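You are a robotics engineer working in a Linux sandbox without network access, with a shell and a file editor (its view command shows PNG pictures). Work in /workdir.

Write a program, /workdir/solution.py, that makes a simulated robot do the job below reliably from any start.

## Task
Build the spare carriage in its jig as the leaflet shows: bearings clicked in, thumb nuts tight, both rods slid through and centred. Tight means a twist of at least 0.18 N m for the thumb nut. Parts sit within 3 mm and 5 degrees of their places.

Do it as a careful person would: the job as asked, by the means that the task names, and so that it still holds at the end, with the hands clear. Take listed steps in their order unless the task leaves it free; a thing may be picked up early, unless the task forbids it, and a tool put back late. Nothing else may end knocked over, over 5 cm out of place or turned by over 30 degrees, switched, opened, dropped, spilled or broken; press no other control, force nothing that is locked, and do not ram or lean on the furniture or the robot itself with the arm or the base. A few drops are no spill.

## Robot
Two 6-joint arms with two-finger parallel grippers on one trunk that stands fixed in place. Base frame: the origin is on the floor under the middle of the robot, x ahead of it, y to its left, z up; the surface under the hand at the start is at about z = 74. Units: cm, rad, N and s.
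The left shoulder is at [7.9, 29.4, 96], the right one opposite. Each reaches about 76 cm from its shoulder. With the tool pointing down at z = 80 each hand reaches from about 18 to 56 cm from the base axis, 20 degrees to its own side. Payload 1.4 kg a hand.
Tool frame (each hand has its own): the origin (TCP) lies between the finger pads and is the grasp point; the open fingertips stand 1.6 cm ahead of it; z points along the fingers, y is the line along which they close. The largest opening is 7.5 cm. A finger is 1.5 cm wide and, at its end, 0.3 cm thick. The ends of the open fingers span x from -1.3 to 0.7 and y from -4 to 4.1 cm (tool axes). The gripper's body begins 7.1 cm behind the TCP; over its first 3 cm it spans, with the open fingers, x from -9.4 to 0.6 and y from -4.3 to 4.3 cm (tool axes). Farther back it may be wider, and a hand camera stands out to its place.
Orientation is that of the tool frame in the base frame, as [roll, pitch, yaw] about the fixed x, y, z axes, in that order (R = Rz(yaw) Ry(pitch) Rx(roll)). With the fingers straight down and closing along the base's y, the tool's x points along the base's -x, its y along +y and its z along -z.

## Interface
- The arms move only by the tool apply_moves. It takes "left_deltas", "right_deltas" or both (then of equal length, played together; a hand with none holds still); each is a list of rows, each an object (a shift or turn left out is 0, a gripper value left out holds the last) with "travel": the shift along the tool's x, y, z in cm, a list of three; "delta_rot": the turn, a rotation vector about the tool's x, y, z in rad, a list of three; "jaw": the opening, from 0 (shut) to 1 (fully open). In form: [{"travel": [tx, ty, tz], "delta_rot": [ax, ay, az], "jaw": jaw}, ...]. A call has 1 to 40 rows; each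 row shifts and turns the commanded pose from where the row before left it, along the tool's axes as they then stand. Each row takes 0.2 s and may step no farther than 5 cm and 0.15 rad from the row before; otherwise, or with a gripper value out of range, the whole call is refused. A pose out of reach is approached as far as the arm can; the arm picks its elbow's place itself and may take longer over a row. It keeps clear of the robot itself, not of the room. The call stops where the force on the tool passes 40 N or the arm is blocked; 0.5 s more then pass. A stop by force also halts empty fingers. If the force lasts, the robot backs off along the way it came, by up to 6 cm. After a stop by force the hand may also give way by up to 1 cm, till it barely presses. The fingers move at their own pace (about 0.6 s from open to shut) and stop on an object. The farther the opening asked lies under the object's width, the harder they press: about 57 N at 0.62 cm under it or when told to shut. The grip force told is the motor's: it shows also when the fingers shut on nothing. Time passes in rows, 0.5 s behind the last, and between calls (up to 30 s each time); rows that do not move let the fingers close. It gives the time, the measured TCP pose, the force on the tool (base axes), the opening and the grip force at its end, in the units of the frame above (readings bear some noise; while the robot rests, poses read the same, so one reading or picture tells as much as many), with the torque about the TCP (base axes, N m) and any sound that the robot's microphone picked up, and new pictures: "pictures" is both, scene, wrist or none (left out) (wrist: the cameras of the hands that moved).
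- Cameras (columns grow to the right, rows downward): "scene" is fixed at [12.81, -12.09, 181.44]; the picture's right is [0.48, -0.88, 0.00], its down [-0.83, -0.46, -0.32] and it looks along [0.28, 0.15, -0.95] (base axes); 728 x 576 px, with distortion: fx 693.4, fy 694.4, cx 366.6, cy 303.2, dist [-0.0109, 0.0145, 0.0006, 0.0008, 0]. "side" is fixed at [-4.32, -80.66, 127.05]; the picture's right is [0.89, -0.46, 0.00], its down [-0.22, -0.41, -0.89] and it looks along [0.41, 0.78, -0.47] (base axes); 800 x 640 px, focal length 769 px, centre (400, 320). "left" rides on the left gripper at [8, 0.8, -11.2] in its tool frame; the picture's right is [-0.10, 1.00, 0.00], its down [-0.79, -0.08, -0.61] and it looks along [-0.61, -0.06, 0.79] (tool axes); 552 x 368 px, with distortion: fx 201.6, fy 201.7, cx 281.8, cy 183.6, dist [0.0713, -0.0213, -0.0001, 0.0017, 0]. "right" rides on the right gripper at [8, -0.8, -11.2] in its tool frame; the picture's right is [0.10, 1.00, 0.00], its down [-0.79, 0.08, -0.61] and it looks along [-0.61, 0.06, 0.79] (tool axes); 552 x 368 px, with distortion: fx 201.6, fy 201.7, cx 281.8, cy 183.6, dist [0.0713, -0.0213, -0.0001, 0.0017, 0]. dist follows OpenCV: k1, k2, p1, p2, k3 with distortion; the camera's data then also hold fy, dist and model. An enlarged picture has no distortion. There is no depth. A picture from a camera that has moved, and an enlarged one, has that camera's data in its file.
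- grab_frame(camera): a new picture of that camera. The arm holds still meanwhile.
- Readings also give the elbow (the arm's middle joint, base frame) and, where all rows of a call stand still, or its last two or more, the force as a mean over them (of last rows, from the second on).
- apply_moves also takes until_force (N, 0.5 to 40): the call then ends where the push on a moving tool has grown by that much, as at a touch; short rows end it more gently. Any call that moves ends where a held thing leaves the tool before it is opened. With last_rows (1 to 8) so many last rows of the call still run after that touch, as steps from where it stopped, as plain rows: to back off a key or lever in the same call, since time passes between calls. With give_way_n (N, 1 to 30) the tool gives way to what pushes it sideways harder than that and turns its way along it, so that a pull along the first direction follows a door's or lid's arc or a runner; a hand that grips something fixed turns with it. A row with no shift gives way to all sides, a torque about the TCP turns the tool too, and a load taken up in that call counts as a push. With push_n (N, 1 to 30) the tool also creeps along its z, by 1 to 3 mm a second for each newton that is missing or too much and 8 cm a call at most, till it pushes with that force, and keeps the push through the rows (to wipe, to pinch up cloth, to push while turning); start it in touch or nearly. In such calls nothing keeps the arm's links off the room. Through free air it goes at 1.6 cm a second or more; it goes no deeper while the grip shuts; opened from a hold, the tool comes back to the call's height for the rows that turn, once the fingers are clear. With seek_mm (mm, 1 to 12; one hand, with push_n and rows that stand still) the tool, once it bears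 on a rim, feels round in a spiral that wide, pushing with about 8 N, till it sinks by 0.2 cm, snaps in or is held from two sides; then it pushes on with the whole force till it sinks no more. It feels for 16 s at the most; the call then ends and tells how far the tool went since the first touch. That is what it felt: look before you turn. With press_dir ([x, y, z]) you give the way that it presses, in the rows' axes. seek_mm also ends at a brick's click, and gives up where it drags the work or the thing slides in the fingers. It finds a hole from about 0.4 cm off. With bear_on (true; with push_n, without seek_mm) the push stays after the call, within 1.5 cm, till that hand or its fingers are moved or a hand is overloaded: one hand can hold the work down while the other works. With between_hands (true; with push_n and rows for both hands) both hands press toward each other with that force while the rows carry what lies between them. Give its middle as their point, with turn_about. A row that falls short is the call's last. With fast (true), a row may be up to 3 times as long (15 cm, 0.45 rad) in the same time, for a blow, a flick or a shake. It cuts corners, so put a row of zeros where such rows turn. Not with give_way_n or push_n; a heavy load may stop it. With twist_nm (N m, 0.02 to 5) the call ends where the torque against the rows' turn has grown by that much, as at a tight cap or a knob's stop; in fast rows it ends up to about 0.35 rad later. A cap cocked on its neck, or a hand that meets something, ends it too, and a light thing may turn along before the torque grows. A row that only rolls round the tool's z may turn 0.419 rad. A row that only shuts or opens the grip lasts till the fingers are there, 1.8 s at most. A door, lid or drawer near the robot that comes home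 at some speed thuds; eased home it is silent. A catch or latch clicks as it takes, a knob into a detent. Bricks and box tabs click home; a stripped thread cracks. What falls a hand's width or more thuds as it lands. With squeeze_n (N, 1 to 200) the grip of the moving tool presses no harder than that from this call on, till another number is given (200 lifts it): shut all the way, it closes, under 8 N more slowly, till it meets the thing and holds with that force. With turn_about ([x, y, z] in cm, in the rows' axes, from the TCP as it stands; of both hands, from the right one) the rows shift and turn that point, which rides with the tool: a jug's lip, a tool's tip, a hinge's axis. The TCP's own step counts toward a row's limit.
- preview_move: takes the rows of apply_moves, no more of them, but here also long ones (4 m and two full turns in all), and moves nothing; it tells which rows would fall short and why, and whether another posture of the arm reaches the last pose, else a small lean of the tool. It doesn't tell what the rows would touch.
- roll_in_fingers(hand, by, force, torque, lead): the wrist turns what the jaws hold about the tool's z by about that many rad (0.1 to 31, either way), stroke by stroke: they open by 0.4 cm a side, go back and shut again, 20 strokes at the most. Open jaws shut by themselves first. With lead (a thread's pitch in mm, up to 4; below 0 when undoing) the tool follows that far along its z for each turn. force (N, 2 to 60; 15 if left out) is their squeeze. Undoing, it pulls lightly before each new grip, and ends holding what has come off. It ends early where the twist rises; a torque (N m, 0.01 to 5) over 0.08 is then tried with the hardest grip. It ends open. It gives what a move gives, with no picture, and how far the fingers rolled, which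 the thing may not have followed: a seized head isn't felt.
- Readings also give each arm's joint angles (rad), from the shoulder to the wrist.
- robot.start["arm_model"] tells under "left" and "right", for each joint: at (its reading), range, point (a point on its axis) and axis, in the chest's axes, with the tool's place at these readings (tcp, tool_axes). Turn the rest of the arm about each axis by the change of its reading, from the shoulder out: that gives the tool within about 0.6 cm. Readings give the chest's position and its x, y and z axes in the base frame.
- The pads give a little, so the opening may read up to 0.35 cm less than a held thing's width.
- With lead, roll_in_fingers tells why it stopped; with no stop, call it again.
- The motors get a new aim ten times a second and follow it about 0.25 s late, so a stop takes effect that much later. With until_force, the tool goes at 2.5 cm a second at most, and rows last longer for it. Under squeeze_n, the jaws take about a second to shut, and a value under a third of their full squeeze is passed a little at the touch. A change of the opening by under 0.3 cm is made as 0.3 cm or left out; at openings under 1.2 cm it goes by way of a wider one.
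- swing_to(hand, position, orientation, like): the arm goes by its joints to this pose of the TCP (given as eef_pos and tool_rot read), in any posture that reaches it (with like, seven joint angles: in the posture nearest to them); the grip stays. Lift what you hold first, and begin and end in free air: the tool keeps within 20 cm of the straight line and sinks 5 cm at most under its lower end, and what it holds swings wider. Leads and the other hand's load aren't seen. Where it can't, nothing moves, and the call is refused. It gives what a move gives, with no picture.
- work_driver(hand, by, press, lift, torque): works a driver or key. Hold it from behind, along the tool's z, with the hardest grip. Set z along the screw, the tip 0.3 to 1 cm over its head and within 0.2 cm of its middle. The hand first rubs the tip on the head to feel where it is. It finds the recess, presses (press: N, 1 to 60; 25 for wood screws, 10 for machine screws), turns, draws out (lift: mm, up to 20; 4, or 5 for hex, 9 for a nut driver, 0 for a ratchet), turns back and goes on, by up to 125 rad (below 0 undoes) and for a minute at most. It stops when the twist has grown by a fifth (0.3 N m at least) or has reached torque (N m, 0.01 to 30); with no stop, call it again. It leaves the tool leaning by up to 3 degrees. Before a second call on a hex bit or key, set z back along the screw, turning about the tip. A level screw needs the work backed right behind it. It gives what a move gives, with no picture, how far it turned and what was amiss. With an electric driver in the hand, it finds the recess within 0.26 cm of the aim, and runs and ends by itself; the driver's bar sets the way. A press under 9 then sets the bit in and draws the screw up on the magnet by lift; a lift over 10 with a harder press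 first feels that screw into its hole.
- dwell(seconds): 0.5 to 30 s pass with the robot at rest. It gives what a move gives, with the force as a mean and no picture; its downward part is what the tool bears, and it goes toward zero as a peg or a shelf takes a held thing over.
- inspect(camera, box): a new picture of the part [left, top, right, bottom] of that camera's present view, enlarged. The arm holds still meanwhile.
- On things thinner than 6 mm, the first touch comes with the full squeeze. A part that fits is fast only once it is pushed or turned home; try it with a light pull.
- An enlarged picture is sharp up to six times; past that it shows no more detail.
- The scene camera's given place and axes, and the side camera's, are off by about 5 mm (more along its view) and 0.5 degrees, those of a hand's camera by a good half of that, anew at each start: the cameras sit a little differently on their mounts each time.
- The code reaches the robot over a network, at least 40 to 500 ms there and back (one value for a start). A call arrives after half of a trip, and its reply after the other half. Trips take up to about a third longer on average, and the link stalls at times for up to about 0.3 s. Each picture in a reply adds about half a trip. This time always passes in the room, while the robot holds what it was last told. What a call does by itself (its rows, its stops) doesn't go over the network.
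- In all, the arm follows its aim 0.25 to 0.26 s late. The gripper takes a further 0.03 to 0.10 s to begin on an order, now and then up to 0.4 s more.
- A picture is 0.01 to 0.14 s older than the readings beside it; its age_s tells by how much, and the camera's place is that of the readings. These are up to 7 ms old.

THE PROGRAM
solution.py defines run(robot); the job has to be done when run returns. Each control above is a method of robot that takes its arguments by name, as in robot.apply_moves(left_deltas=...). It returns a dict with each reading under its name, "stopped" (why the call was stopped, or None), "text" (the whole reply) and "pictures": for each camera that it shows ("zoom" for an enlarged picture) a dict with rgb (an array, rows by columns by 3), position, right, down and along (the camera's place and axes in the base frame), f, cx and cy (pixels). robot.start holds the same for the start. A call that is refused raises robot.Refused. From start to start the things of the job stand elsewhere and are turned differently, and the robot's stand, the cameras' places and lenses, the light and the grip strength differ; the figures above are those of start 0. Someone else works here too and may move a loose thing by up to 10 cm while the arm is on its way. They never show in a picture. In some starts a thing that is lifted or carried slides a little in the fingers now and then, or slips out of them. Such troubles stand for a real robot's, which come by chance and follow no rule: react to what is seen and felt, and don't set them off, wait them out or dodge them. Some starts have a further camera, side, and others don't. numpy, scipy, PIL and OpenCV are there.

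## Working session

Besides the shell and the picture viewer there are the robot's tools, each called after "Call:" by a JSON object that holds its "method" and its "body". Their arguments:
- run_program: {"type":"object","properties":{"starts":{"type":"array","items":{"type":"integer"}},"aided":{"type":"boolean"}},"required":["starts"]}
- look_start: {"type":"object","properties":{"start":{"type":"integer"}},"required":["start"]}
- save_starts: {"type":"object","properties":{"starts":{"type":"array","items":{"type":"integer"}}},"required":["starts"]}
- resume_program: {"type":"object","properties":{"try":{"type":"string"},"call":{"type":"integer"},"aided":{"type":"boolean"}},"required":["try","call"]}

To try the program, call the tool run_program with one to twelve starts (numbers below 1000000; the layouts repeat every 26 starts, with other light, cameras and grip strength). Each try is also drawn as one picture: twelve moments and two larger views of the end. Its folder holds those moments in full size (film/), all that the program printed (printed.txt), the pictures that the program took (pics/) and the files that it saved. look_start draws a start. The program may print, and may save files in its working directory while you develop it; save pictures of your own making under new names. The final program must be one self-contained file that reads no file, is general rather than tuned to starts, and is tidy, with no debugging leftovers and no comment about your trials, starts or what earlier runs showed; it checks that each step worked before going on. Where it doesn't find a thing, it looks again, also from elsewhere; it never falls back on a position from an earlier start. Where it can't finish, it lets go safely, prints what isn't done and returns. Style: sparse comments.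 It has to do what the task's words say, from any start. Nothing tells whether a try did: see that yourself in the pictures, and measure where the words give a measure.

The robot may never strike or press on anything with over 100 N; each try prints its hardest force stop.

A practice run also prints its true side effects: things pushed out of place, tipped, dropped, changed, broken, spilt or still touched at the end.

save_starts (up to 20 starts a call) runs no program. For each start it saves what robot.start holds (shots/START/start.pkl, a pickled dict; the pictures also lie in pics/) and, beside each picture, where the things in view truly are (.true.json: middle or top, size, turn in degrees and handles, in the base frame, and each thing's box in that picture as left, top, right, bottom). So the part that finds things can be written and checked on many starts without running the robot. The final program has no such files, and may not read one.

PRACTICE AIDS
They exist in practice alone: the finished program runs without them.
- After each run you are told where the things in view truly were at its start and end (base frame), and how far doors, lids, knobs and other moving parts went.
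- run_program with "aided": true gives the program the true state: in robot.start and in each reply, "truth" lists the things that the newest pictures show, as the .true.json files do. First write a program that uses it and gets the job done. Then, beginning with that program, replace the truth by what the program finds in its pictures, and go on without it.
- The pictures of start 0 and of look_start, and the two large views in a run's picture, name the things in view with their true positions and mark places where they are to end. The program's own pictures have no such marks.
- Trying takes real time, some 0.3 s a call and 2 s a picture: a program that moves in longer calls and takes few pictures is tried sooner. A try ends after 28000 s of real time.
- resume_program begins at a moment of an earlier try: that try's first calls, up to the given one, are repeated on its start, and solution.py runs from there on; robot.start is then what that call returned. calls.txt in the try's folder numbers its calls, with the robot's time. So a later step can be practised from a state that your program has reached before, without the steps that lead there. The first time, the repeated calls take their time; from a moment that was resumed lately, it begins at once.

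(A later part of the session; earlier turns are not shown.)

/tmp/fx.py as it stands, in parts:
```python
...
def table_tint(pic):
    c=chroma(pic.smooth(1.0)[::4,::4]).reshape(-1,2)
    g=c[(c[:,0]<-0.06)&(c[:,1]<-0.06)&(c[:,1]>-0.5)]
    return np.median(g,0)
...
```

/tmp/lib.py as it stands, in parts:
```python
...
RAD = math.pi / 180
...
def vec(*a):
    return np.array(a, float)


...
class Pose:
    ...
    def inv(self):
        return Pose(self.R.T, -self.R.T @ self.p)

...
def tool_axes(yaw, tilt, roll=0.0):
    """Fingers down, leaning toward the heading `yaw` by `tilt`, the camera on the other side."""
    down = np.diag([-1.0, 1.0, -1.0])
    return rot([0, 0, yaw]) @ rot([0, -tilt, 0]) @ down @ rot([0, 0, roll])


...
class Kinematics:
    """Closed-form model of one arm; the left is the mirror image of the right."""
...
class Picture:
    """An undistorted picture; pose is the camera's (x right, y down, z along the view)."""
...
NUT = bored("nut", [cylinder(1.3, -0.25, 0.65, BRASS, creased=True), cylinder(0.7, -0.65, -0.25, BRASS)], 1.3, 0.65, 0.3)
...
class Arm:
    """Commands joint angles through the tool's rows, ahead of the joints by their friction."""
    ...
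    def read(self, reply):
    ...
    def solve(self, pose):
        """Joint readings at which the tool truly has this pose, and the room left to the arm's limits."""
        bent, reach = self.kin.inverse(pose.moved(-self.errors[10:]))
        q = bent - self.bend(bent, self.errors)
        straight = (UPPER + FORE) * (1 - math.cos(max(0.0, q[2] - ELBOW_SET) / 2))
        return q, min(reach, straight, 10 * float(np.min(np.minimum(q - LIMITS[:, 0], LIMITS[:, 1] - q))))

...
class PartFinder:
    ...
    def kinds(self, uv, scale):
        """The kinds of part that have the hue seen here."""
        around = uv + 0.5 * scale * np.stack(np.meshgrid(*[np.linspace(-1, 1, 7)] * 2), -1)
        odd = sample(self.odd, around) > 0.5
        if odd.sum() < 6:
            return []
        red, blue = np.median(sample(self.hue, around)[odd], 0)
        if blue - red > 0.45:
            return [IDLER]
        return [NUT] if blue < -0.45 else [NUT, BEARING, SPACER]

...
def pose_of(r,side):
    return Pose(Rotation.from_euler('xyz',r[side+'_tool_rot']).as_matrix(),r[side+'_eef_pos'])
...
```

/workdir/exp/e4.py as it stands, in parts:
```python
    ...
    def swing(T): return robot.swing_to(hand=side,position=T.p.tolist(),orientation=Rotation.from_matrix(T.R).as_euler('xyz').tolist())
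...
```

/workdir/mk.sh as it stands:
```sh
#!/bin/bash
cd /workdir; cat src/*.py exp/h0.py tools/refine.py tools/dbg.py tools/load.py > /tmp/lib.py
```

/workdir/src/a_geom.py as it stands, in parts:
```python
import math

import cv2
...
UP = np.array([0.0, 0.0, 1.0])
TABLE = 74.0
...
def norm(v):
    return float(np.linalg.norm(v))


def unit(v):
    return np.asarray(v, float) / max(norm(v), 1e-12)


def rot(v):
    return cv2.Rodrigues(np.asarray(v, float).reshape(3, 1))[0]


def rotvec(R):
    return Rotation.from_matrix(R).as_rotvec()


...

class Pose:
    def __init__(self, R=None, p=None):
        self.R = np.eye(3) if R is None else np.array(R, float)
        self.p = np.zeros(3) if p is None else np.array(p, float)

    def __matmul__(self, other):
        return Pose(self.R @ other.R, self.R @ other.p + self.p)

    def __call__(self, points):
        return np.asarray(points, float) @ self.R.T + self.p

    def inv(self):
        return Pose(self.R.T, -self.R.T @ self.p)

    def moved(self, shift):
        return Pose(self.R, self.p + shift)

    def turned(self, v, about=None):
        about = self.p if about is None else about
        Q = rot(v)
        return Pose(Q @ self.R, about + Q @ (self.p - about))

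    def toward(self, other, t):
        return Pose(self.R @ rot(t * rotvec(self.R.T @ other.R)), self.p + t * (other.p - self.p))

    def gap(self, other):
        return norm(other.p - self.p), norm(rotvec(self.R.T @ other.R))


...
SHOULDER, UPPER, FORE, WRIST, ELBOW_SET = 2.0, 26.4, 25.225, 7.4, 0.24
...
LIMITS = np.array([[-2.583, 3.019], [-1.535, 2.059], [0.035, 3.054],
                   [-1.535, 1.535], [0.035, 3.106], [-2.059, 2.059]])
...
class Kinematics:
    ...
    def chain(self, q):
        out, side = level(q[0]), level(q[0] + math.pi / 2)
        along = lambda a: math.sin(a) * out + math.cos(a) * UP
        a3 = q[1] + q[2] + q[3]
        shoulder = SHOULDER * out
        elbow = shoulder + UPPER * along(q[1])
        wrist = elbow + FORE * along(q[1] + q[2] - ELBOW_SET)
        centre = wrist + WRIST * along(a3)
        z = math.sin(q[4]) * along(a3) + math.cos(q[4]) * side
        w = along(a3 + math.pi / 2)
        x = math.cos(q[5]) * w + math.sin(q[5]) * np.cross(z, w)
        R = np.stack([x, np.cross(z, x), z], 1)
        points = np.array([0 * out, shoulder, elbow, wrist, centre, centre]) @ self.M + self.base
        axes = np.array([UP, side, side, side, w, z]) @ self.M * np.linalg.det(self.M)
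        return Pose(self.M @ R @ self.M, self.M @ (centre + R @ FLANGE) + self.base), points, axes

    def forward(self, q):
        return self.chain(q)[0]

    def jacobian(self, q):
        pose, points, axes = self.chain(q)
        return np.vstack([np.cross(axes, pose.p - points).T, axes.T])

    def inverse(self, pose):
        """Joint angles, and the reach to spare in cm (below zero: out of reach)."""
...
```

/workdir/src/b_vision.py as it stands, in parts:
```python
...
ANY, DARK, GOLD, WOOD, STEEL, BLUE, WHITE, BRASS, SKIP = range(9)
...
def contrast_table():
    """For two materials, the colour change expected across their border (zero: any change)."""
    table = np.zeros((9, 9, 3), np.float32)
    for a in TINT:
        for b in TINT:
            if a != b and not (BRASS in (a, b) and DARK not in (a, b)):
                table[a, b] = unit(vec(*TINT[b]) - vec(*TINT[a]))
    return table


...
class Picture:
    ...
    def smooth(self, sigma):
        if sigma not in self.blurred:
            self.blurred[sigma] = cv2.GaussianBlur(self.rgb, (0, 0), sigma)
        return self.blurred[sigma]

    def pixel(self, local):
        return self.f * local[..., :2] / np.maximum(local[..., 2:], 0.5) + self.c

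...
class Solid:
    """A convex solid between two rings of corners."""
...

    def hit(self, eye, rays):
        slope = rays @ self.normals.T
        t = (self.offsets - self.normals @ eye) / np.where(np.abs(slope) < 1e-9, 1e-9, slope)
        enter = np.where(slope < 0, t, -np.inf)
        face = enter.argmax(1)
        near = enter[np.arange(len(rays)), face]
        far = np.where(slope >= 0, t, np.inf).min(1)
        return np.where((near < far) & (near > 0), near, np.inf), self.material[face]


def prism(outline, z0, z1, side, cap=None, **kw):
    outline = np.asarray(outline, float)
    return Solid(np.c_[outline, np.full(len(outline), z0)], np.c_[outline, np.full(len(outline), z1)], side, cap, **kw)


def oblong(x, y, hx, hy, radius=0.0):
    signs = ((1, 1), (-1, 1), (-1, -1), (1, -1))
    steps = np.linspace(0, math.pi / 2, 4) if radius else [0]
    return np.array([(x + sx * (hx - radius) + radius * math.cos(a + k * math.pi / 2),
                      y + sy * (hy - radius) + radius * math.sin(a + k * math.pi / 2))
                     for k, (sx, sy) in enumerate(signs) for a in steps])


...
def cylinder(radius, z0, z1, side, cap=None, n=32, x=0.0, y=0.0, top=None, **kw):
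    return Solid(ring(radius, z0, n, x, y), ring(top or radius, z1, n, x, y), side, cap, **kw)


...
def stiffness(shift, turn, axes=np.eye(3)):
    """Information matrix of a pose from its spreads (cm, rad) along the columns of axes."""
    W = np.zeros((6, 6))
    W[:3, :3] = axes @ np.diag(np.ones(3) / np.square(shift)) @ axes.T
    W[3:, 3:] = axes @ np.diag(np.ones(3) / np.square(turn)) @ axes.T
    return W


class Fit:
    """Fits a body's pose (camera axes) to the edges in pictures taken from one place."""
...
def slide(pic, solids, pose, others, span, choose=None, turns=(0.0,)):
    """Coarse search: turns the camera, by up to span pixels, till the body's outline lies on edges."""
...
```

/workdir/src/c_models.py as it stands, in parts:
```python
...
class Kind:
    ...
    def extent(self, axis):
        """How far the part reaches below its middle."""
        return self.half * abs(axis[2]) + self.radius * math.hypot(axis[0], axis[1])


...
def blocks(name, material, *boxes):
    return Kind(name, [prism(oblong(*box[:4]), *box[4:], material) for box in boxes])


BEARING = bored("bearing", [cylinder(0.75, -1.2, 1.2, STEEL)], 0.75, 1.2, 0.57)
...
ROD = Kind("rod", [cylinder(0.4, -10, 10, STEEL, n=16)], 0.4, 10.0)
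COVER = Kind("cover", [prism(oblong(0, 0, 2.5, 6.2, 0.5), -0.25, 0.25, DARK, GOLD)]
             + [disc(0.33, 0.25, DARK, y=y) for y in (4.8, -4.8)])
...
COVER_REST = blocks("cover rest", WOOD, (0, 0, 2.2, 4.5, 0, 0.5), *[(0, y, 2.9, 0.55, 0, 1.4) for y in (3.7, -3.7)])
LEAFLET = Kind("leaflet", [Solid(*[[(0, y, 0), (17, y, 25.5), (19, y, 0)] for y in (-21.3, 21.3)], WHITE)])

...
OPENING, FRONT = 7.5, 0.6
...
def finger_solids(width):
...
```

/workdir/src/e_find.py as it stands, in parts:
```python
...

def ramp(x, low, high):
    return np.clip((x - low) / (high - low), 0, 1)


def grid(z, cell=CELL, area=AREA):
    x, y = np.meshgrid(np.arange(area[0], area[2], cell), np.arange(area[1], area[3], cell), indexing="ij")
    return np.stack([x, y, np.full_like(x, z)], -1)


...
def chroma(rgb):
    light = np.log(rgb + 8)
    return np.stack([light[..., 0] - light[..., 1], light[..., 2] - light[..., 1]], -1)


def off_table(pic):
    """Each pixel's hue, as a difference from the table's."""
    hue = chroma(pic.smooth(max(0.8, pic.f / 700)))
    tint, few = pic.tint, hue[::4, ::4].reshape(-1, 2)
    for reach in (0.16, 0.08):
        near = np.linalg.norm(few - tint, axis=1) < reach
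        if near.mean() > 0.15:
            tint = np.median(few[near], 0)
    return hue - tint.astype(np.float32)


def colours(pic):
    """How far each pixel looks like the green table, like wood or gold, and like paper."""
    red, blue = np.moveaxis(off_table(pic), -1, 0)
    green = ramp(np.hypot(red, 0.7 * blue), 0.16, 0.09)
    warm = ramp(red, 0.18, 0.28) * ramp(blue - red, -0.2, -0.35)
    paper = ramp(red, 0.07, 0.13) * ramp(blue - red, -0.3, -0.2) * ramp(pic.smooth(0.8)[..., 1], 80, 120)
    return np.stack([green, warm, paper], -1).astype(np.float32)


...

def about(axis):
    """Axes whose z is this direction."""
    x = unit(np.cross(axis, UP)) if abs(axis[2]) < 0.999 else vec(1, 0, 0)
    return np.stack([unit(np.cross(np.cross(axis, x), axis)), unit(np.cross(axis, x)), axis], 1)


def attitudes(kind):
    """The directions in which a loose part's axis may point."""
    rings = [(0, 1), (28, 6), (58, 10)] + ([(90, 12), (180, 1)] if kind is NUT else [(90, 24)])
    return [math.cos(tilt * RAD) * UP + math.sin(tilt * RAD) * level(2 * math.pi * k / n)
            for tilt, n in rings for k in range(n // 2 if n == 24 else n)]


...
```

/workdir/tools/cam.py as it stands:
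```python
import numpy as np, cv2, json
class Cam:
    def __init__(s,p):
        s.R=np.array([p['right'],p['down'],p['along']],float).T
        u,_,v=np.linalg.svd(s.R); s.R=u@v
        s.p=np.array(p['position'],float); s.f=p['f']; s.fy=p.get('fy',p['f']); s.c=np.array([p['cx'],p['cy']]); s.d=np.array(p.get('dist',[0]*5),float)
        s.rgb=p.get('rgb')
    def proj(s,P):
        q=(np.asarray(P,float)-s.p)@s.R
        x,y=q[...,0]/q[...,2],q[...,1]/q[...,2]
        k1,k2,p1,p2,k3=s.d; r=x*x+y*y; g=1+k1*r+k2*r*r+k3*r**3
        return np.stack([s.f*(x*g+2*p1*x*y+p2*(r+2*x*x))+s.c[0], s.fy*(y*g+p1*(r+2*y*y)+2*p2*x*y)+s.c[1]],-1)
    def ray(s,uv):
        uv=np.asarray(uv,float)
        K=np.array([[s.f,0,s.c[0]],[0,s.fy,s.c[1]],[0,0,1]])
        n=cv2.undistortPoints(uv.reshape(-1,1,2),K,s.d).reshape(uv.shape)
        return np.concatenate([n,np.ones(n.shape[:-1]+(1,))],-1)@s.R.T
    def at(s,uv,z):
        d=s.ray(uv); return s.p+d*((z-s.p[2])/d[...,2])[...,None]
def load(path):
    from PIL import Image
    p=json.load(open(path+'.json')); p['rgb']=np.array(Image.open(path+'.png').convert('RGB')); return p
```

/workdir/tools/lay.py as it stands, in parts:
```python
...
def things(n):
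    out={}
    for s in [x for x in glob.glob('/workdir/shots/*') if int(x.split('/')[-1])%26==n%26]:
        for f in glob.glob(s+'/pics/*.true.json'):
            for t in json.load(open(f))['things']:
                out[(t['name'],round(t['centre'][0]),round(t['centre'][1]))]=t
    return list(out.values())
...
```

View /workdir/pics/m.png

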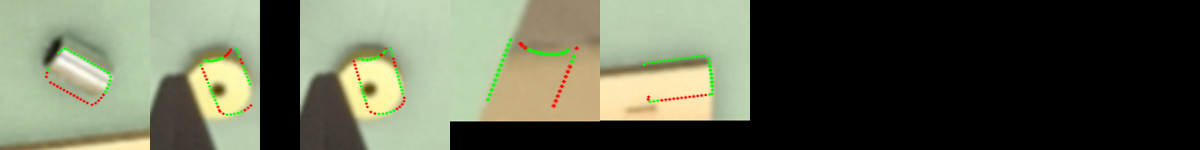

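```bash
cd /workdir; python - <<'E'
s=open('src/e_find.py').read()
s=s.replace("return [NUT] if blue < -0.45 else","return [NUT] if blue < -0.15 else")
open('src/e_find.py','w').write(s)
E
./mk.sh; cat > /tmp/t.py <<'E'
exec(open('/tmp/lib.py').read())
import sys; sys.path.insert(0,'tools')
from cam import *
st=pickle.load(open('shots/0/start.pkl','rb')); c=Cam(st['pictures']['side'])
for z in(80,83,84,85,86,88): print(z,c.at([222,497],z),c.at([408,555],z),c.at([155,208],z),c.at([48,355],z))
c=Cam(st['pictures']['scene']); print(c.at([[40,320],[380,530]],85))
class R: start=st
for side in('left','right'):
    a=Arm.__new__(Arm); a.kin=Kinematics(side,vec(6,30 if side=='left' else -30,96)); a.errors=np.zeros(13); sg=1 if side=='left' else -1
    eye=pose_of(st,side).inv()@Picture(st['pictures'][side]).pose
    for x,y,yaw,t in((30,12,-15,0),(30,12,-30,-10),(30,35,0,0),(33,35,5,-10),(52,22,-5,20),(54,22,-8,25),(52,14,-15,20)):
        for z in np.arange(106,85,-1):
            T=Pose(tool_axes(sg*yaw*RAD,t*RAD),[x,sg*y,z])
            if a.solve(T)[1]>1: break
        C=T@eye; f=lambda u,v:(lambda d:(C.p+d*(74-C.p[2])/d[2])[:2].round())(C.R@vec((u-282)/205,(v-184)/205,1))
        print(side,x,y,yaw,t,z,C.p.round(),f(20,0),f(532,0),f(20,184),f(532,184),f(276,184))
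    break
E
python /tmp/t.py
```

```text
80 [  6.673 -24.647  80.   ] [ 18.328 -38.893  80.   ] [18.1   57.994 80.   ] [-4.702 10.3   80.   ]
83 [  5.972 -28.219  83.   ] [ 16.884 -41.556  83.   ] [16.67  49.153 83.   ] [-4.678  4.5   83.   ]
84 [  5.739 -29.409  84.   ] [ 16.402 -42.444  84.   ] [16.194 46.206 84.   ] [-4.67   2.567 84.   ]
85 [  5.505 -30.6    85.   ] [ 15.921 -43.332  85.   ] [15.717 43.259 85.   ] [-4.662  0.634 85.   ]
86 [  5.272 -31.79   86.   ] [ 15.44  -44.219  86.   ] [15.241 40.312 86.   ] [-4.653 -1.299 86.   ]
88 [  4.804 -34.171  88.   ] [ 14.477 -45.995  88.   ] [14.288 34.419 88.   ] [-4.637 -5.166 88.   ]
[[ 15.753  43.944  85.   ]
 [ 14.216 -13.332  85.   ]]
left 30 12 -15 0 100 [ 22.  15. 111.] [  7. -17.] [32. 47.] [ 28. -52.] [69. 58.] [49.  3.]
left 30 12 -30 -10 95 [ 25.  16. 107.] [-1. -7.] [36. 45.] [ 11. -36.] [65. 42.] [39.  4.]
left 30 35 0 0 100 [ 22.  36. 111.] [16.  1.] [23. 70.] [ 45. -27.] [56. 90.] [50. 32.]
left 33 35 5 -10 96 [ 27.  35. 108.] [18.  0.] [19. 66.] [ 45. -16.] [45. 81.] [45. 33.]
left 52 22 -5 20 102 [ 41.  24. 110.] [ 44. -11.] [57. 57.] [ 78. -62.] [116. 100.] [96. 13.]
left 54 22 -8 25 102 [ 42.  24. 109.] [ 47. -10.] [64. 57.] [ 82. -72.] [139. 109.] [107.   9.]
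left 52 14 -15 20 99 [ 41.  18. 107.] [ 39. -14.] [62. 45.] [ 61. -66.] [122.  75.] [89. -1.]
```

```bash
cd /workdir; cat > src/d_arm.py <<'E'


# ---------------------------------------------------------------- one arm

GAINS = vec(80, 80, 80, 10, 10, 10)                       # N m per rad
DRAG = vec(0.005, 0.028, 0.018, 0.023, 0.017, 0.014)      # how far friction holds a joint back
SLACK = vec(3.0, 2.2, 0.4, 0.9, 3.3, 2.1) / 1000          # play between a motor and its link
GRAIN = vec(0.6, 0.8, 1.0, 1.2, 1.5, 3.0) / 1000          # smaller steps are not made
# What the motors' readings miss (joint offsets, sag under weight, the stand's place): mean and spread.
USUAL = np.r_[np.zeros(6), -0.008, -0.003, -0.016, 0, np.zeros(3)]
UNKNOWN = np.r_[0.03, 0.025, 0.025, 0.04, 0.04, 0.05, 0.005, 0.005, 0.006, 0.006, 2.0, 2.0, 0.7]
JOINTS = np.arange(6)


class Setback(Exception):
    """A step went wrong and has to be tried anew."""


def twist(a, b):
    """The shift and turn that take pose a to pose b."""
    return np.r_[b.p - a.p, rotvec(b.R @ a.R.T)]


class Arm:
    """Commands joint angles through the tool's rows, ahead of the joints by their friction."""

    def __init__(self, robot, side):
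        self.robot, self.side, self.sign = robot, side, 1 if side == "left" else -1
        points = robot.start["arm_model"][side]["point"]
        self.kin = Kinematics(side, vec(*points[0][:2], points[1][2]) + np.round(robot.start["chest position"], 1))
        self.q, self.play = np.delete(robot.start[side + "_joint angles"], 2), np.zeros(6)
        self.read(robot.start)
        self.lens = robot.start["pictures"][side]
        first = Picture(self.lens)
        self.mount = self.eye = self.reading.inv() @ first.pose
        self.looks, self.tint = 1, table_tint(first, vec(-0.16, -0.2))
        self.errors, self.spread, self.trim = USUAL, np.diag(UNKNOWN ** 2), Pose()
        self.drag = np.array([DRAG, 0 * DRAG, -DRAG])
        self.jaw, self.held, self.hold, self.gripped = OPENING, None, Pose(), 0.0
        self.resume()

    def read(self, reply):
        self.reading = Pose(Rotation.from_euler("xyz", reply[self.side + "_tool_rot"]).as_matrix(),
                            reply[self.side + "_eef_pos"])
        self.follow(self.sharpen(np.delete(reply[self.side + "_joint angles"], 2), self.reading, 0.035, 0.0018))
        self.width, self.stopped = reply[self.side + "_grip_width"], reply["stopped"]
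        self.reply = reply
        self.clicked = "click" in reply["text"]

    def sharpen(self, q, pose, shift, turn):
        J, W = self.kin.jacobian(q), stiffness(shift, turn)
        return q + np.linalg.solve(J.T @ W @ J + np.eye(6) / 0.002 ** 2, J.T @ W @ twist(self.kin.forward(q), pose))

    def follow(self, q):
        self.q, self.play = q, np.clip(self.play + q - self.q, -SLACK, SLACK)

    def links(self):
        return self.q - self.play

    def resume(self):
        """Commands the arm to where it stands."""
        self.aim, here = self.q.copy(), self.kin.forward(self.q)
        self.read(self.robot.swing_to(hand=self.side, position=here.p.tolist(),
                                      orientation=Rotation.from_matrix(here.R).as_euler("xyz").tolist()))
        self.way, self.load = np.zeros(6, int), np.zeros(6)

    def bend(self, q, errors):
        pose, points, axes = self.kin.chain(q)
        masses = np.array([points[2], points[3], pose([-4.4, 0, -12])])
        levers = [(masses[min(j - 1, 2):] - points[j]).sum(0) for j in range(1, 5)]
        weight = [a[0] * r[1] - a[1] * r[0] for a, r in zip(axes[1:5], levers)]
        return errors[:6] + np.r_[0, errors[6:10] * weight / vec(60, 40, 12, 5), 0]

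    def model(self, q, errors):
        return self.kin.forward(q + self.bend(q, errors)).moved(errors[10:])

    def pose(self, q=None):
        return self.trim @ self.model(self.links() if q is None else q, self.errors)

    def solve(self, pose):
        """Link angles at which the tool has this pose, and the room left to the arm's limits."""
        bent, reach = self.kin.inverse((self.trim.inv() @ pose).moved(-self.errors[10:]))
        if reach < 0:
            return bent, reach
        q = bent - self.bend(bent, self.errors)
        straight = (UPPER + FORE) * (1 - math.cos(max(0.0, q[2] - ELBOW_SET) / 2))
        return q, min(reach, straight, 10 * float(np.min(np.minimum(q - LIMITS[:, 0], LIMITS[:, 1] - q))) - 0.3)

    def send(self, aims, **options):
        """Runs through these commanded joint angles, a row for each."""
        steps, last = [], self.aim
        for aim in aims:
            shift, turn = self.kin.forward(last).gap(self.kin.forward(aim))
            n = max(1, math.ceil(max(shift / 4.6, turn / 0.14)))
            steps += [last + (aim - last) * (i + 1) / n for i in range(n)]
            last = aim
        for first in range(0, len(steps), 40):
            poses = [self.kin.forward(q) for q in [self.aim] + steps[first:first + 40]]
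            rows = [{"travel": d.p.tolist(), "delta_rot": rotvec(d.R).tolist(), "jaw": self.jaw / OPENING}
                    for d in (a.inv() @ b for a, b in zip(poses, poses[1:]))]
            self.read(self.robot.apply_moves(**{self.side + "_deltas": rows}, **options))
            self.aim, stopped = steps[first + len(rows) - 1], self.stopped
            trace(self, len(rows))  #DBG
            if stopped:
                self.resume()
            if self.held and self.width < self.gripped - 0.45:
                raise Setback("the " + self.held.kind.name + " slipped out")
            if stopped:
                raise Setback(stopped)

    def glide(self, goals, force=None, free=True, rest=1):
        """Moves the links through these angles, ending with this force (N) on what the tool touches."""
        at, fresh = self.links(), np.zeros(6, bool)
        aim = self.q + np.clip(self.aim - self.load - self.q, self.drag[2], self.drag[0])
        before, load = self.load, np.zeros(6)
        if force is not None:
            load = self.kin.jacobian(goals[-1])[:3].T @ force / 100 / GAINS
        aims, start = [], self.q
        for i, goal in enumerate(goals):
            moves = np.abs(goal - at) > GRAIN
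            self.way = np.where(moves, np.sign(goal - at), self.way).astype(int)
            at, fresh = np.where(moves, goal, at), fresh | moves
            aim = np.where(moves, goal + self.way * SLACK + self.drag[1 - self.way, JOINTS], aim)
            aims.append(aim + before + (load - before) * (i + 1) / len(goals))
            self.follow(np.where(moves & (np.abs(goal - goals[-1]) > 0.03), goal + self.way * SLACK, self.q))
        self.load = load
        self.send(aims + aims[-1:] * rest)
        if free and force is None and not before.any():
            for j in np.flatnonzero(fresh):
                way = self.way[j]
                behind = self.aim[j] - self.q[j] + 0.002 * way * (abs(self.q[j] - start[j]) < GRAIN[j] / 2)
                behind = way * DRAG[j] + np.clip(behind - way * DRAG[j], -0.025, 0.025)
                self.drag[1 - way, j] += 0.75 * (behind - self.drag[1 - way, j])

    def sweep(self, a, b, step=3.5):
        """Joint angles from a to b, easing off toward the end."""
        shift, angle = self.kin.forward(a).gap(self.kin.forward(b))
        n = math.ceil(1.4 * max(shift / step, angle / 0.11, np.abs(b - a).max() / 0.15)) + 1
        return [a + (b - a) * s * s * (3 - 2 * s) for s in np.arange(1, n + 1) / n]

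    def line(self, a, b, step=1.0):
        """Joint angles along the straight way between two poses."""
        shift, angle = a.gap(b)
        n = max(1, math.ceil(1.3 * max(shift / step, angle / (0.06 * step))))
        return [self.solve(a.toward(b, math.sin(s * math.pi / 2)))[0] for s in np.arange(1, n + 1) / n]

    def move(self, pose, step=1.0, **options):
        self.glide(self.line(self.pose(), pose, step), **options)

    def miss(self, pose, point):
        """What a point of the tool still lacks of its place at this pose."""
        return pose(point) - self.pose()(point)

    def settle(self, pose, point, near=0.035, tries=4):
        """Brings a point of the tool to its place, moving as few joints as will do."""
        for _ in range(tries):
            here, J = self.pose(), self.kin.jacobian(self.links())
            J[:3] += np.cross(J[3:].T, here.R @ point).T
            weight = 1 / vec(0.02, 0.02, 0.04, 0.006, 0.006, 0.006)
            error = np.r_[self.miss(pose, point), rotvec(pose.R @ here.R.T)] * weight
            if norm(error[:3]) < near / 0.02 and norm(error[3:]) < 3:
                return
            J, choices = J * weight[:, None], []
            for used in itertools.product((False, True), repeat=6):
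                step = np.linalg.lstsq(J * used, error, rcond=1e-6)[0]
                step *= np.abs(step) > GRAIN
                noise = GRAIN * np.where(step * self.way < 0, 2.0, 0.6) * (step != 0)
                choices.append((norm(error - J @ step) ** 2 + norm(J * noise) ** 2, step))
            step = min(choices, key=lambda c: c[0])[1]
            if not step.any():
                return
            self.glide([self.links() + step])

    def open(self, width):
        self.held, self.jaw = None, min(width, OPENING)
        self.send([self.aim])

    def shut(self, force):
        self.jaw = 0.0
        self.send([self.aim] * 2, squeeze_n=force)

    def camera(self):
        return self.pose() @ self.eye

    def box(self, points, least=1.0):
        """The part of the camera's view that holds these points."""
        lens, local = self.lens, self.camera().inv()(points)
        n = local[:, :2] / np.maximum(local[:, 2:], 1)
        r = np.minimum(np.sum(n * n, 1, keepdims=True), 2.5)
        uv = lens["f"] * n * (1 + lens["dist"][0] * r + lens["dist"][1] * r * r) + [lens["cx"], lens["cy"]]
        size = vec(*lens["rgb"].shape[1::-1])
        lo, hi = np.clip(uv.min(0), 0, size), np.clip(uv.max(0), 0, size)
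        half = size / 2 * np.clip(((hi - lo) / size).max(), 1 / 6, 1 / least)
        middle = np.clip((lo + hi) / 2, half, size - half)
        return np.r_[middle - half, middle + half]

    def look(self, box):
        pic = Picture(self.robot.inspect(camera=self.side, box=np.round(box).astype(int).tolist())["pictures"]["zoom"])
        self.looks += 1
        self.mount = self.mount.toward(self.reading.inv() @ pic.pose, 1 / max(self.looks, 12))
        self.follow(self.sharpen(self.q, pic.pose @ self.mount.inv(), 0.008, 0.0004))
        pic.pose, pic.links, pic.tint = self.camera(), self.links(), self.tint
        pic.hand = finger_solids(self.width), self.eye.inv()
        keep(self, pic)  #DBG
        return pic

    def look_at(self, points, least=1.0):
        return self.look(self.box(points, least))

    def find_fingers(self):
        """Measures where the camera sits on the gripper."""
        solids, nominal = finger_solids(self.width), self.mount.inv()
        pic = self.look_at(self.pose()(np.vstack([s.corners for s in solids[:4]])))
        fit = Fit([pic], solids, slide(pic, solids, nominal, (), 25), stiffness(0.3, 0.003), prior=nominal)
        if fit.support > 0.7:
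            self.eye = fit.pose.inv()
        return fit.support > 0.7

    def expect(self, place):
        """A fixed thing's pose before the camera, its change with the arm's errors, and its spread."""
        seen = lambda errors: (self.model(self.links(), errors) @ self.eye).inv() @ place
        pose = seen(self.errors)
        H = np.array([twist(pose, seen(self.errors + d)) for d in 1e-4 * np.eye(len(UNKNOWN))]).T / 1e-4
        return pose, H, H @ self.spread @ H.T

    def learn(self, place, fit):
        """Corrects the arm's model by a fitted view of a thing whose place is known."""
        noise = np.linalg.inv(fit.information) + np.linalg.inv(stiffness(0.12, 0.003))
        before = self.errors
        for _ in range(2):
            pose, H, spread = self.expect(place)
            gain = self.spread @ H.T @ np.linalg.inv(spread + noise)
            self.errors = before + gain @ (twist(pose, fit.pose) + H @ (self.errors - before))
        self.spread = self.spread - gain @ H @ self.spread

    def anchor(self, place, seen):
        """Trims the model, for moves close by, so that a thing seen at this pose is at its place."""
        self.trim = place @ (self.camera() @ seen).inv() @ self.trim
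E
python - <<'E'
s=open('/workdir/src/a_geom.py').read()
s=s.replace("import math\n","import copy\nimport itertools\nimport math\n",1)
s=s.replace('''def rot(v):''','''def cross(a, b):
    return vec(a[1] * b[2] - a[2] * b[1], a[2] * b[0] - a[0] * b[2], a[0] * b[1] - a[1] * b[0])


def ramp(x, low, high):
    return np.clip((x - low) / (high - low), 0, 1)


def rot(v):''')
s=s.replace("np.cross(z, w)","cross(z, w)").replace("np.cross(z, x)","cross(z, x)")
s=s.replace("@ self.M * np.linalg.det(self.M)","@ self.M * self.M[1, 1]")
s=s.replace('''class Pose:''','''def swing(a, b):
    """The shortest turn from direction a to direction b."""
    return unit(cross(a, b)) * math.atan2(norm(cross(a, b)), a @ b)


def about(axis):
    """Axes whose z is this direction."""
    x = unit(cross(axis, UP)) if abs(axis[2]) < 0.999 else unit(cross(vec(0, 1, 0), axis))
    return np.stack([x, cross(axis, x), axis], 1)


class Pose:''')
open('/workdir/src/a_geom.py','w').write(s)
s=open('/workdir/src/e_find.py').read()
a=s.index('def ramp('); b=s.index('def grid('); s=s[:a]+s[b:]
a=s.index('def about('); b=s.index('def attitudes('); s=s[:a]+s[b:]
a=s.index('def off_table('); b=s.index('def colours(')
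s=s[:a]+'''def table_tint(pic, guess):
    hues = chroma(pic.smooth(0.8)[::4, ::4]).reshape(-1, 2)
    for reach in (0.16, 0.08):
        near = np.linalg.norm(hues - guess, axis=1) < reach
        if near.mean() > 0.15:
            guess = np.median(hues[near], 0)
    return guess


def off_table(pic):
    """Each pixel's hue, as a difference from the table's."""
    return chroma(pic.smooth(max(0.8, pic.f / 700))) - table_tint(pic, pic.tint).astype(np.float32)


'''+s[b:]
open('/workdir/src/e_find.py','w').write(s)
s=open('/workdir/src/b_vision.py').read()
s=s.replace("if a != b and not (BRASS in (a, b) and DARK not in (a, b)):","if a != b and (DARK in (a, b) or not {a, b} & {BRASS, WHITE}):")
s=s.replace('''    def hit(self, eye, rays):''','''    def placed(self, pose):
        other = copy.copy(self)
        other.corners, other.normals = pose(self.corners), self.normals @ pose.R.T
        other.offsets = self.offsets + other.normals @ pose.p
        return other

    def hit(self, eye, rays):''')
open('/workdir/src/b_vision.py','w').write(s)
s=open('/workdir/src/c_models.py').read()
s=s.replace('''LEAFLET = Kind''','''PLATFORM = blocks("robot's platform", DARK, (0, 0, 16.3, 43.7, 0, 10.8))
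LEAFLET = Kind''')
open('/workdir/src/c_models.py','w').write(s)
E
cat > src/f_plan.py <<'E'


# ---------------------------------------------------------------- planning

TILTS = np.r_[-30:45:5, 44, 47, 50, 52] * RAD
CLEAR = 0.1


class Hull:
    """Several convex solids, each grown by a margin."""

    def __init__(self, solids, margins):
        self.normals = np.vstack([s.normals for s in solids]).T
        self.offsets = np.concatenate([s.offsets + m for s, m in zip(solids, margins)])
        self.starts = np.cumsum([0] + [len(s.offsets) for s in solids[:-1]])

    def distance(self, points):
        return np.maximum.reduceat(points @ self.normals - self.offsets, self.starts, 1).min(1)


class Hand:
    """The gripper with its wrist and camera, for keeping clear of things."""

    def __init__(self, sign, width):
        across = lambda side, y0, y1: Solid(*[[(x, y, z) for x, z in side] for y in (y0, y1)], DARK)
        solids = finger_solids(width)[:4] + [
            across([(0.6, -4.5), (-6.5, -4.5), (-9.5, -5), (-9.5, -6), (0.6, -6)], -width / 2 - 2.4, width / 2 + 2.4),
            prism(oblong(-4.45, 0, 5.05, max(4.3, width / 2 + 2.8)), -8.7, -6, DARK),
            cylinder(2.9, -19, -8.7, DARK, n=8, x=-4.4),
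            prism(oblong(-7.5, 0, 6, 3.3), -20, -14, DARK),
            prism(oblong(3, 0.4 * sign, 5, 0.9), -12.9, -11.7, DARK),
            across([(8.9, -11), (10.2, -12.3), (8.6, -13.9), (7, -12.3)], 0.8 * sign - 1.2, 0.8 * sign + 1.2)]
        margins = [0, 0.1, 0, 0.1, 0.3, 0.4, 0.8, 1.0, 0.4, 0.35]
        self.hull = Hull(solids, margins)
        self.corners = np.vstack([s.corners for s in solids])
        self.margins = np.repeat(margins, [len(s.corners) for s in solids])


hand_of = functools.lru_cache(None)(Hand)


class Room:
    """What the hand has to keep clear of."""

    def __init__(self, things):
        self.points = np.vstack([t.pose(t.kind.points) for t in things])
        slabs = [s.placed(t.pose) for t in things for s in t.kind.slabs]
        self.slabs = Hull(slabs, [0.0] * len(slabs))

    def gap(self, points):
        return np.minimum(points[:, 2] - TABLE, self.slabs.distance(points))

    def clearance(self, arm, tool, width):
        hand = hand_of(arm.sign, round(width, 1))
        least = np.min(self.gap(tool(hand.corners)) - hand.margins)
        if least > 0:
            local = (self.points - tool.p) @ tool.R
            near = (np.abs(local[:, 1]) < 8) & (np.abs(local[:, 0] + 1.5) < 14) & (np.abs(local[:, 2] + 9) < 13)
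            least = min(least, hand.hull.distance(local[near]).min(initial=9))
        return least

    def ease(self, arm, tool, widths, clear=CLEAR):
        """How well the arm can take up this pose from above; None if it can't."""
        q, spare = arm.solve(tool)
        if spare < 0.12 or arm.solve(tool.moved(4 * UP))[1] < 0.05:
            return None
        least = 9
        for pose, width in [(tool, w) for w in widths] + [(tool.moved(1.2 * UP), widths[0])]:
            least = min(least, self.clearance(arm, pose, width))
            if least < clear:
                return None
        return (min(least, 0.6) / 0.6 + 0.8 * math.sqrt(min(spare, 2.5) / 2.5)
                - 0.3 * math.acos(-tool.R[2, 2]) - 0.1 * abs(q[5]))


class Grip:
    """A way to take a thing: the tool's pose, the thing's pose in the tool, and its width."""

    def __init__(self, tool, hold, width, cost=0.0):
        self.tool, self.hold, self.width, self.cost = tool, hold, width, cost
        self.key = tuple(np.round(np.r_[hold.R[:, 2] * 12, hold.p * 4]).astype(int))


def pinch(R, centre, depth):
    """The tool's pose with its fingers' lowest corner this far below a point between them."""
    anchor = vec(0.5 * np.clip(-R[2, 0] / 0.64, -1, 1), 0, 1.49)
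    lowest = min(R[2] @ vec(x, 0, 1.49) for x in (FRONT, -0.65))
    return Pose(R, vec(*(centre - R @ anchor)[:2], centre[2] - depth - lowest))


def small_grips(part):
    kind, centre, axis = part.kind, part.pose.p, part.pose.R[:, 2]
    upright = abs(axis[2]) > 0.995
    if upright:
        axis = np.sign(axis[2]) * UP
    if kind is not NUT and axis[2] < 0:
        axis = -axis
    below = min(kind.extent(axis), 1.0) - 0.3
    for yaw in (0 if upright else math.atan2(axis[1], axis[0])) + np.arange(36) * 10 * RAD:
        for tilt in TILTS:
            R = tool_axes(yaw, tilt)
            local = R.T @ axis
            skew = math.asin(min(1, abs(local[1])))
            if skew < (12 if abs(axis[2]) > 0.5 else 31) * RAD:
                tool, width, local = pinch(R, centre, below), 2 * kind.radius, unit(local * (1, 0, 1))
            elif skew > 78 * RAD and kind is BEARING:
                tool, width, local, skew = pinch(R, centre, 0.32), 2 * kind.half, vec(0, 1, 0), math.pi / 2 - skew
            else:
                continue
            if kind is not NUT and local[2] > 0:
                local = -local
            grip = Grip(tool, Pose(about(local), tool.inv()(centre)), width, 1.5 * skew)
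            grip.span = width * math.cos(skew) + 2 * (kind.half + kind.radius - width / 2) * math.sin(skew)
            yield grip


def cover_grips(cover):
    for yaw, tilt, roll in itertools.product((90, -90), range(0, 55, 5), (0, 6, -6, 11, -11)):
        R = cover.pose.R @ rot(roll * RAD * vec(0, 1, 0)) @ tool_axes(yaw * RAD, tilt * RAD)
        for y in (0, -1.8, 1.8, -5.2, 5.2):
            tool = pinch(R, cover.pose([0, y, 0]), 0.65 + 2.5 * abs(roll) * RAD)
            grip = Grip(tool, tool.inv() @ cover.pose, 5.0, 0.05 * abs(y) + 0.04 * abs(roll))
            grip.span, grip.key = 5.0, (yaw, tilt, roll, y)
            yield grip


def rod_grips(rod):
    for sign, tilt, lean, ahead in itertools.product((1, -1), (20, 30), range(-40, 41, 8), (17.0,)):
        axis = sign * rod.pose.R[:, 2]
        R = rot(lean * RAD * axis) @ tool_axes(math.atan2(axis[1], axis[0]), tilt * RAD)
        tool = Pose(R, rod.pose.p + (10 - ahead) * axis - R @ vec(0, 0, 0.6))
        grip = Grip(tool, Pose(about(R.T @ axis), tool.inv()(rod.pose.p)), 0.8, 0.02 * (30 - tilt) + 0.004 * abs(lean))
        grip.span = 0.8
        yield grip


def grips(thing):
    return {COVER: cover_grips, ROD: rod_grips}.get(thing.kind, small_grips)(thing)


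def seatings(kind, place):
    """The poses in which a thing fills its place."""
    if kind is COVER:
        return [place, place @ Pose(rot(math.pi * UP))]
    flips = (0,) if kind in (NUT, ROD) else (0, math.pi)
    return [place @ Pose(rot([flip, 0, 0]) @ rot(spin * UP)) for flip in flips for spin in np.arange(0, 360, 6) * RAD]


def best(choices):
    """Of (merit, ...) tuples, the best one that has a merit."""
    return max((c for c in choices if c[0] is not None), key=lambda c: c[0], default=None)
E
sed -i 's/^import itertools/import functools\nimport itertools/' src/a_geom.py
cat > exp/dbg0.py <<'E'
import pickle,time,os
np.set_printoptions(precision=2,suppress=True,linewidth=220)
LOG=[];PICS=[];NOW=[0.0,0]
def note(*a):
    LOG.append('%6.0f c%d '%tuple(NOW)+' '.join('%.2f'%x if isinstance(x,float) else str(x) for x in a))
TR=[]
def trace(arm,n):
    r=arm.reply; NOW[0]=r['time']; NOW[1]+=1
    TR.append(dict(t=r['time'],side=arm.side,n=n,q=arm.q.copy(),aim=arm.aim.copy(),way=arm.way.copy(),load=arm.load.copy(),drag=arm.drag.copy(),w=arm.width,g=r[arm.side+'_grasp_force'],F=r[arm.side+'_ft_force'],M=r[arm.side+'_moment'],p=arm.pose().p))
    extra=[l for l in r['text'].split('\n') if not l.startswith(('left_','right_','time','chest'))]
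    if extra: note('   text',arm.side,' | '.join(extra)[:260])
def keep(arm,pic):
    NOW[1]+=1; pic.n=len(PICS)
    PICS.append(dict(t=NOW[0],side=arm.side,rgb=pic.rgb.astype(np.uint8),f=pic.f,c=pic.c,pose=(pic.pose.R,pic.pose.p),links=pic.links,tint=pic.tint,width=arm.width,eye=(arm.eye.R,arm.eye.p),hold=(arm.hold.R,arm.hold.p),held=arm.held and arm.held.kind.name,fits=[]))
def snap(tag,fit,pics):
    for pic in pics:
        PICS[pic.n]['fits'].append(dict(tag=tag,pose=(fit.pose.R,fit.pose.p),support=fit.support,count=fit.count,
            uv=[(o.pic.pixel(fit.pose(o.points)),fit.good[i:i+len(o.points)]) for o,i in zip(fit.outlines,np.cumsum([0]+[len(o.points) for o in fit.outlines])) if o.pic is pic] if fit.count else []))
def dump():
    open('log.txt','w').write('\n'.join(LOG)+'\n'); pickle.dump(dict(pics=PICS,trace=TR),open('log.pkl','wb'))
E
```

```text
(no output)
```

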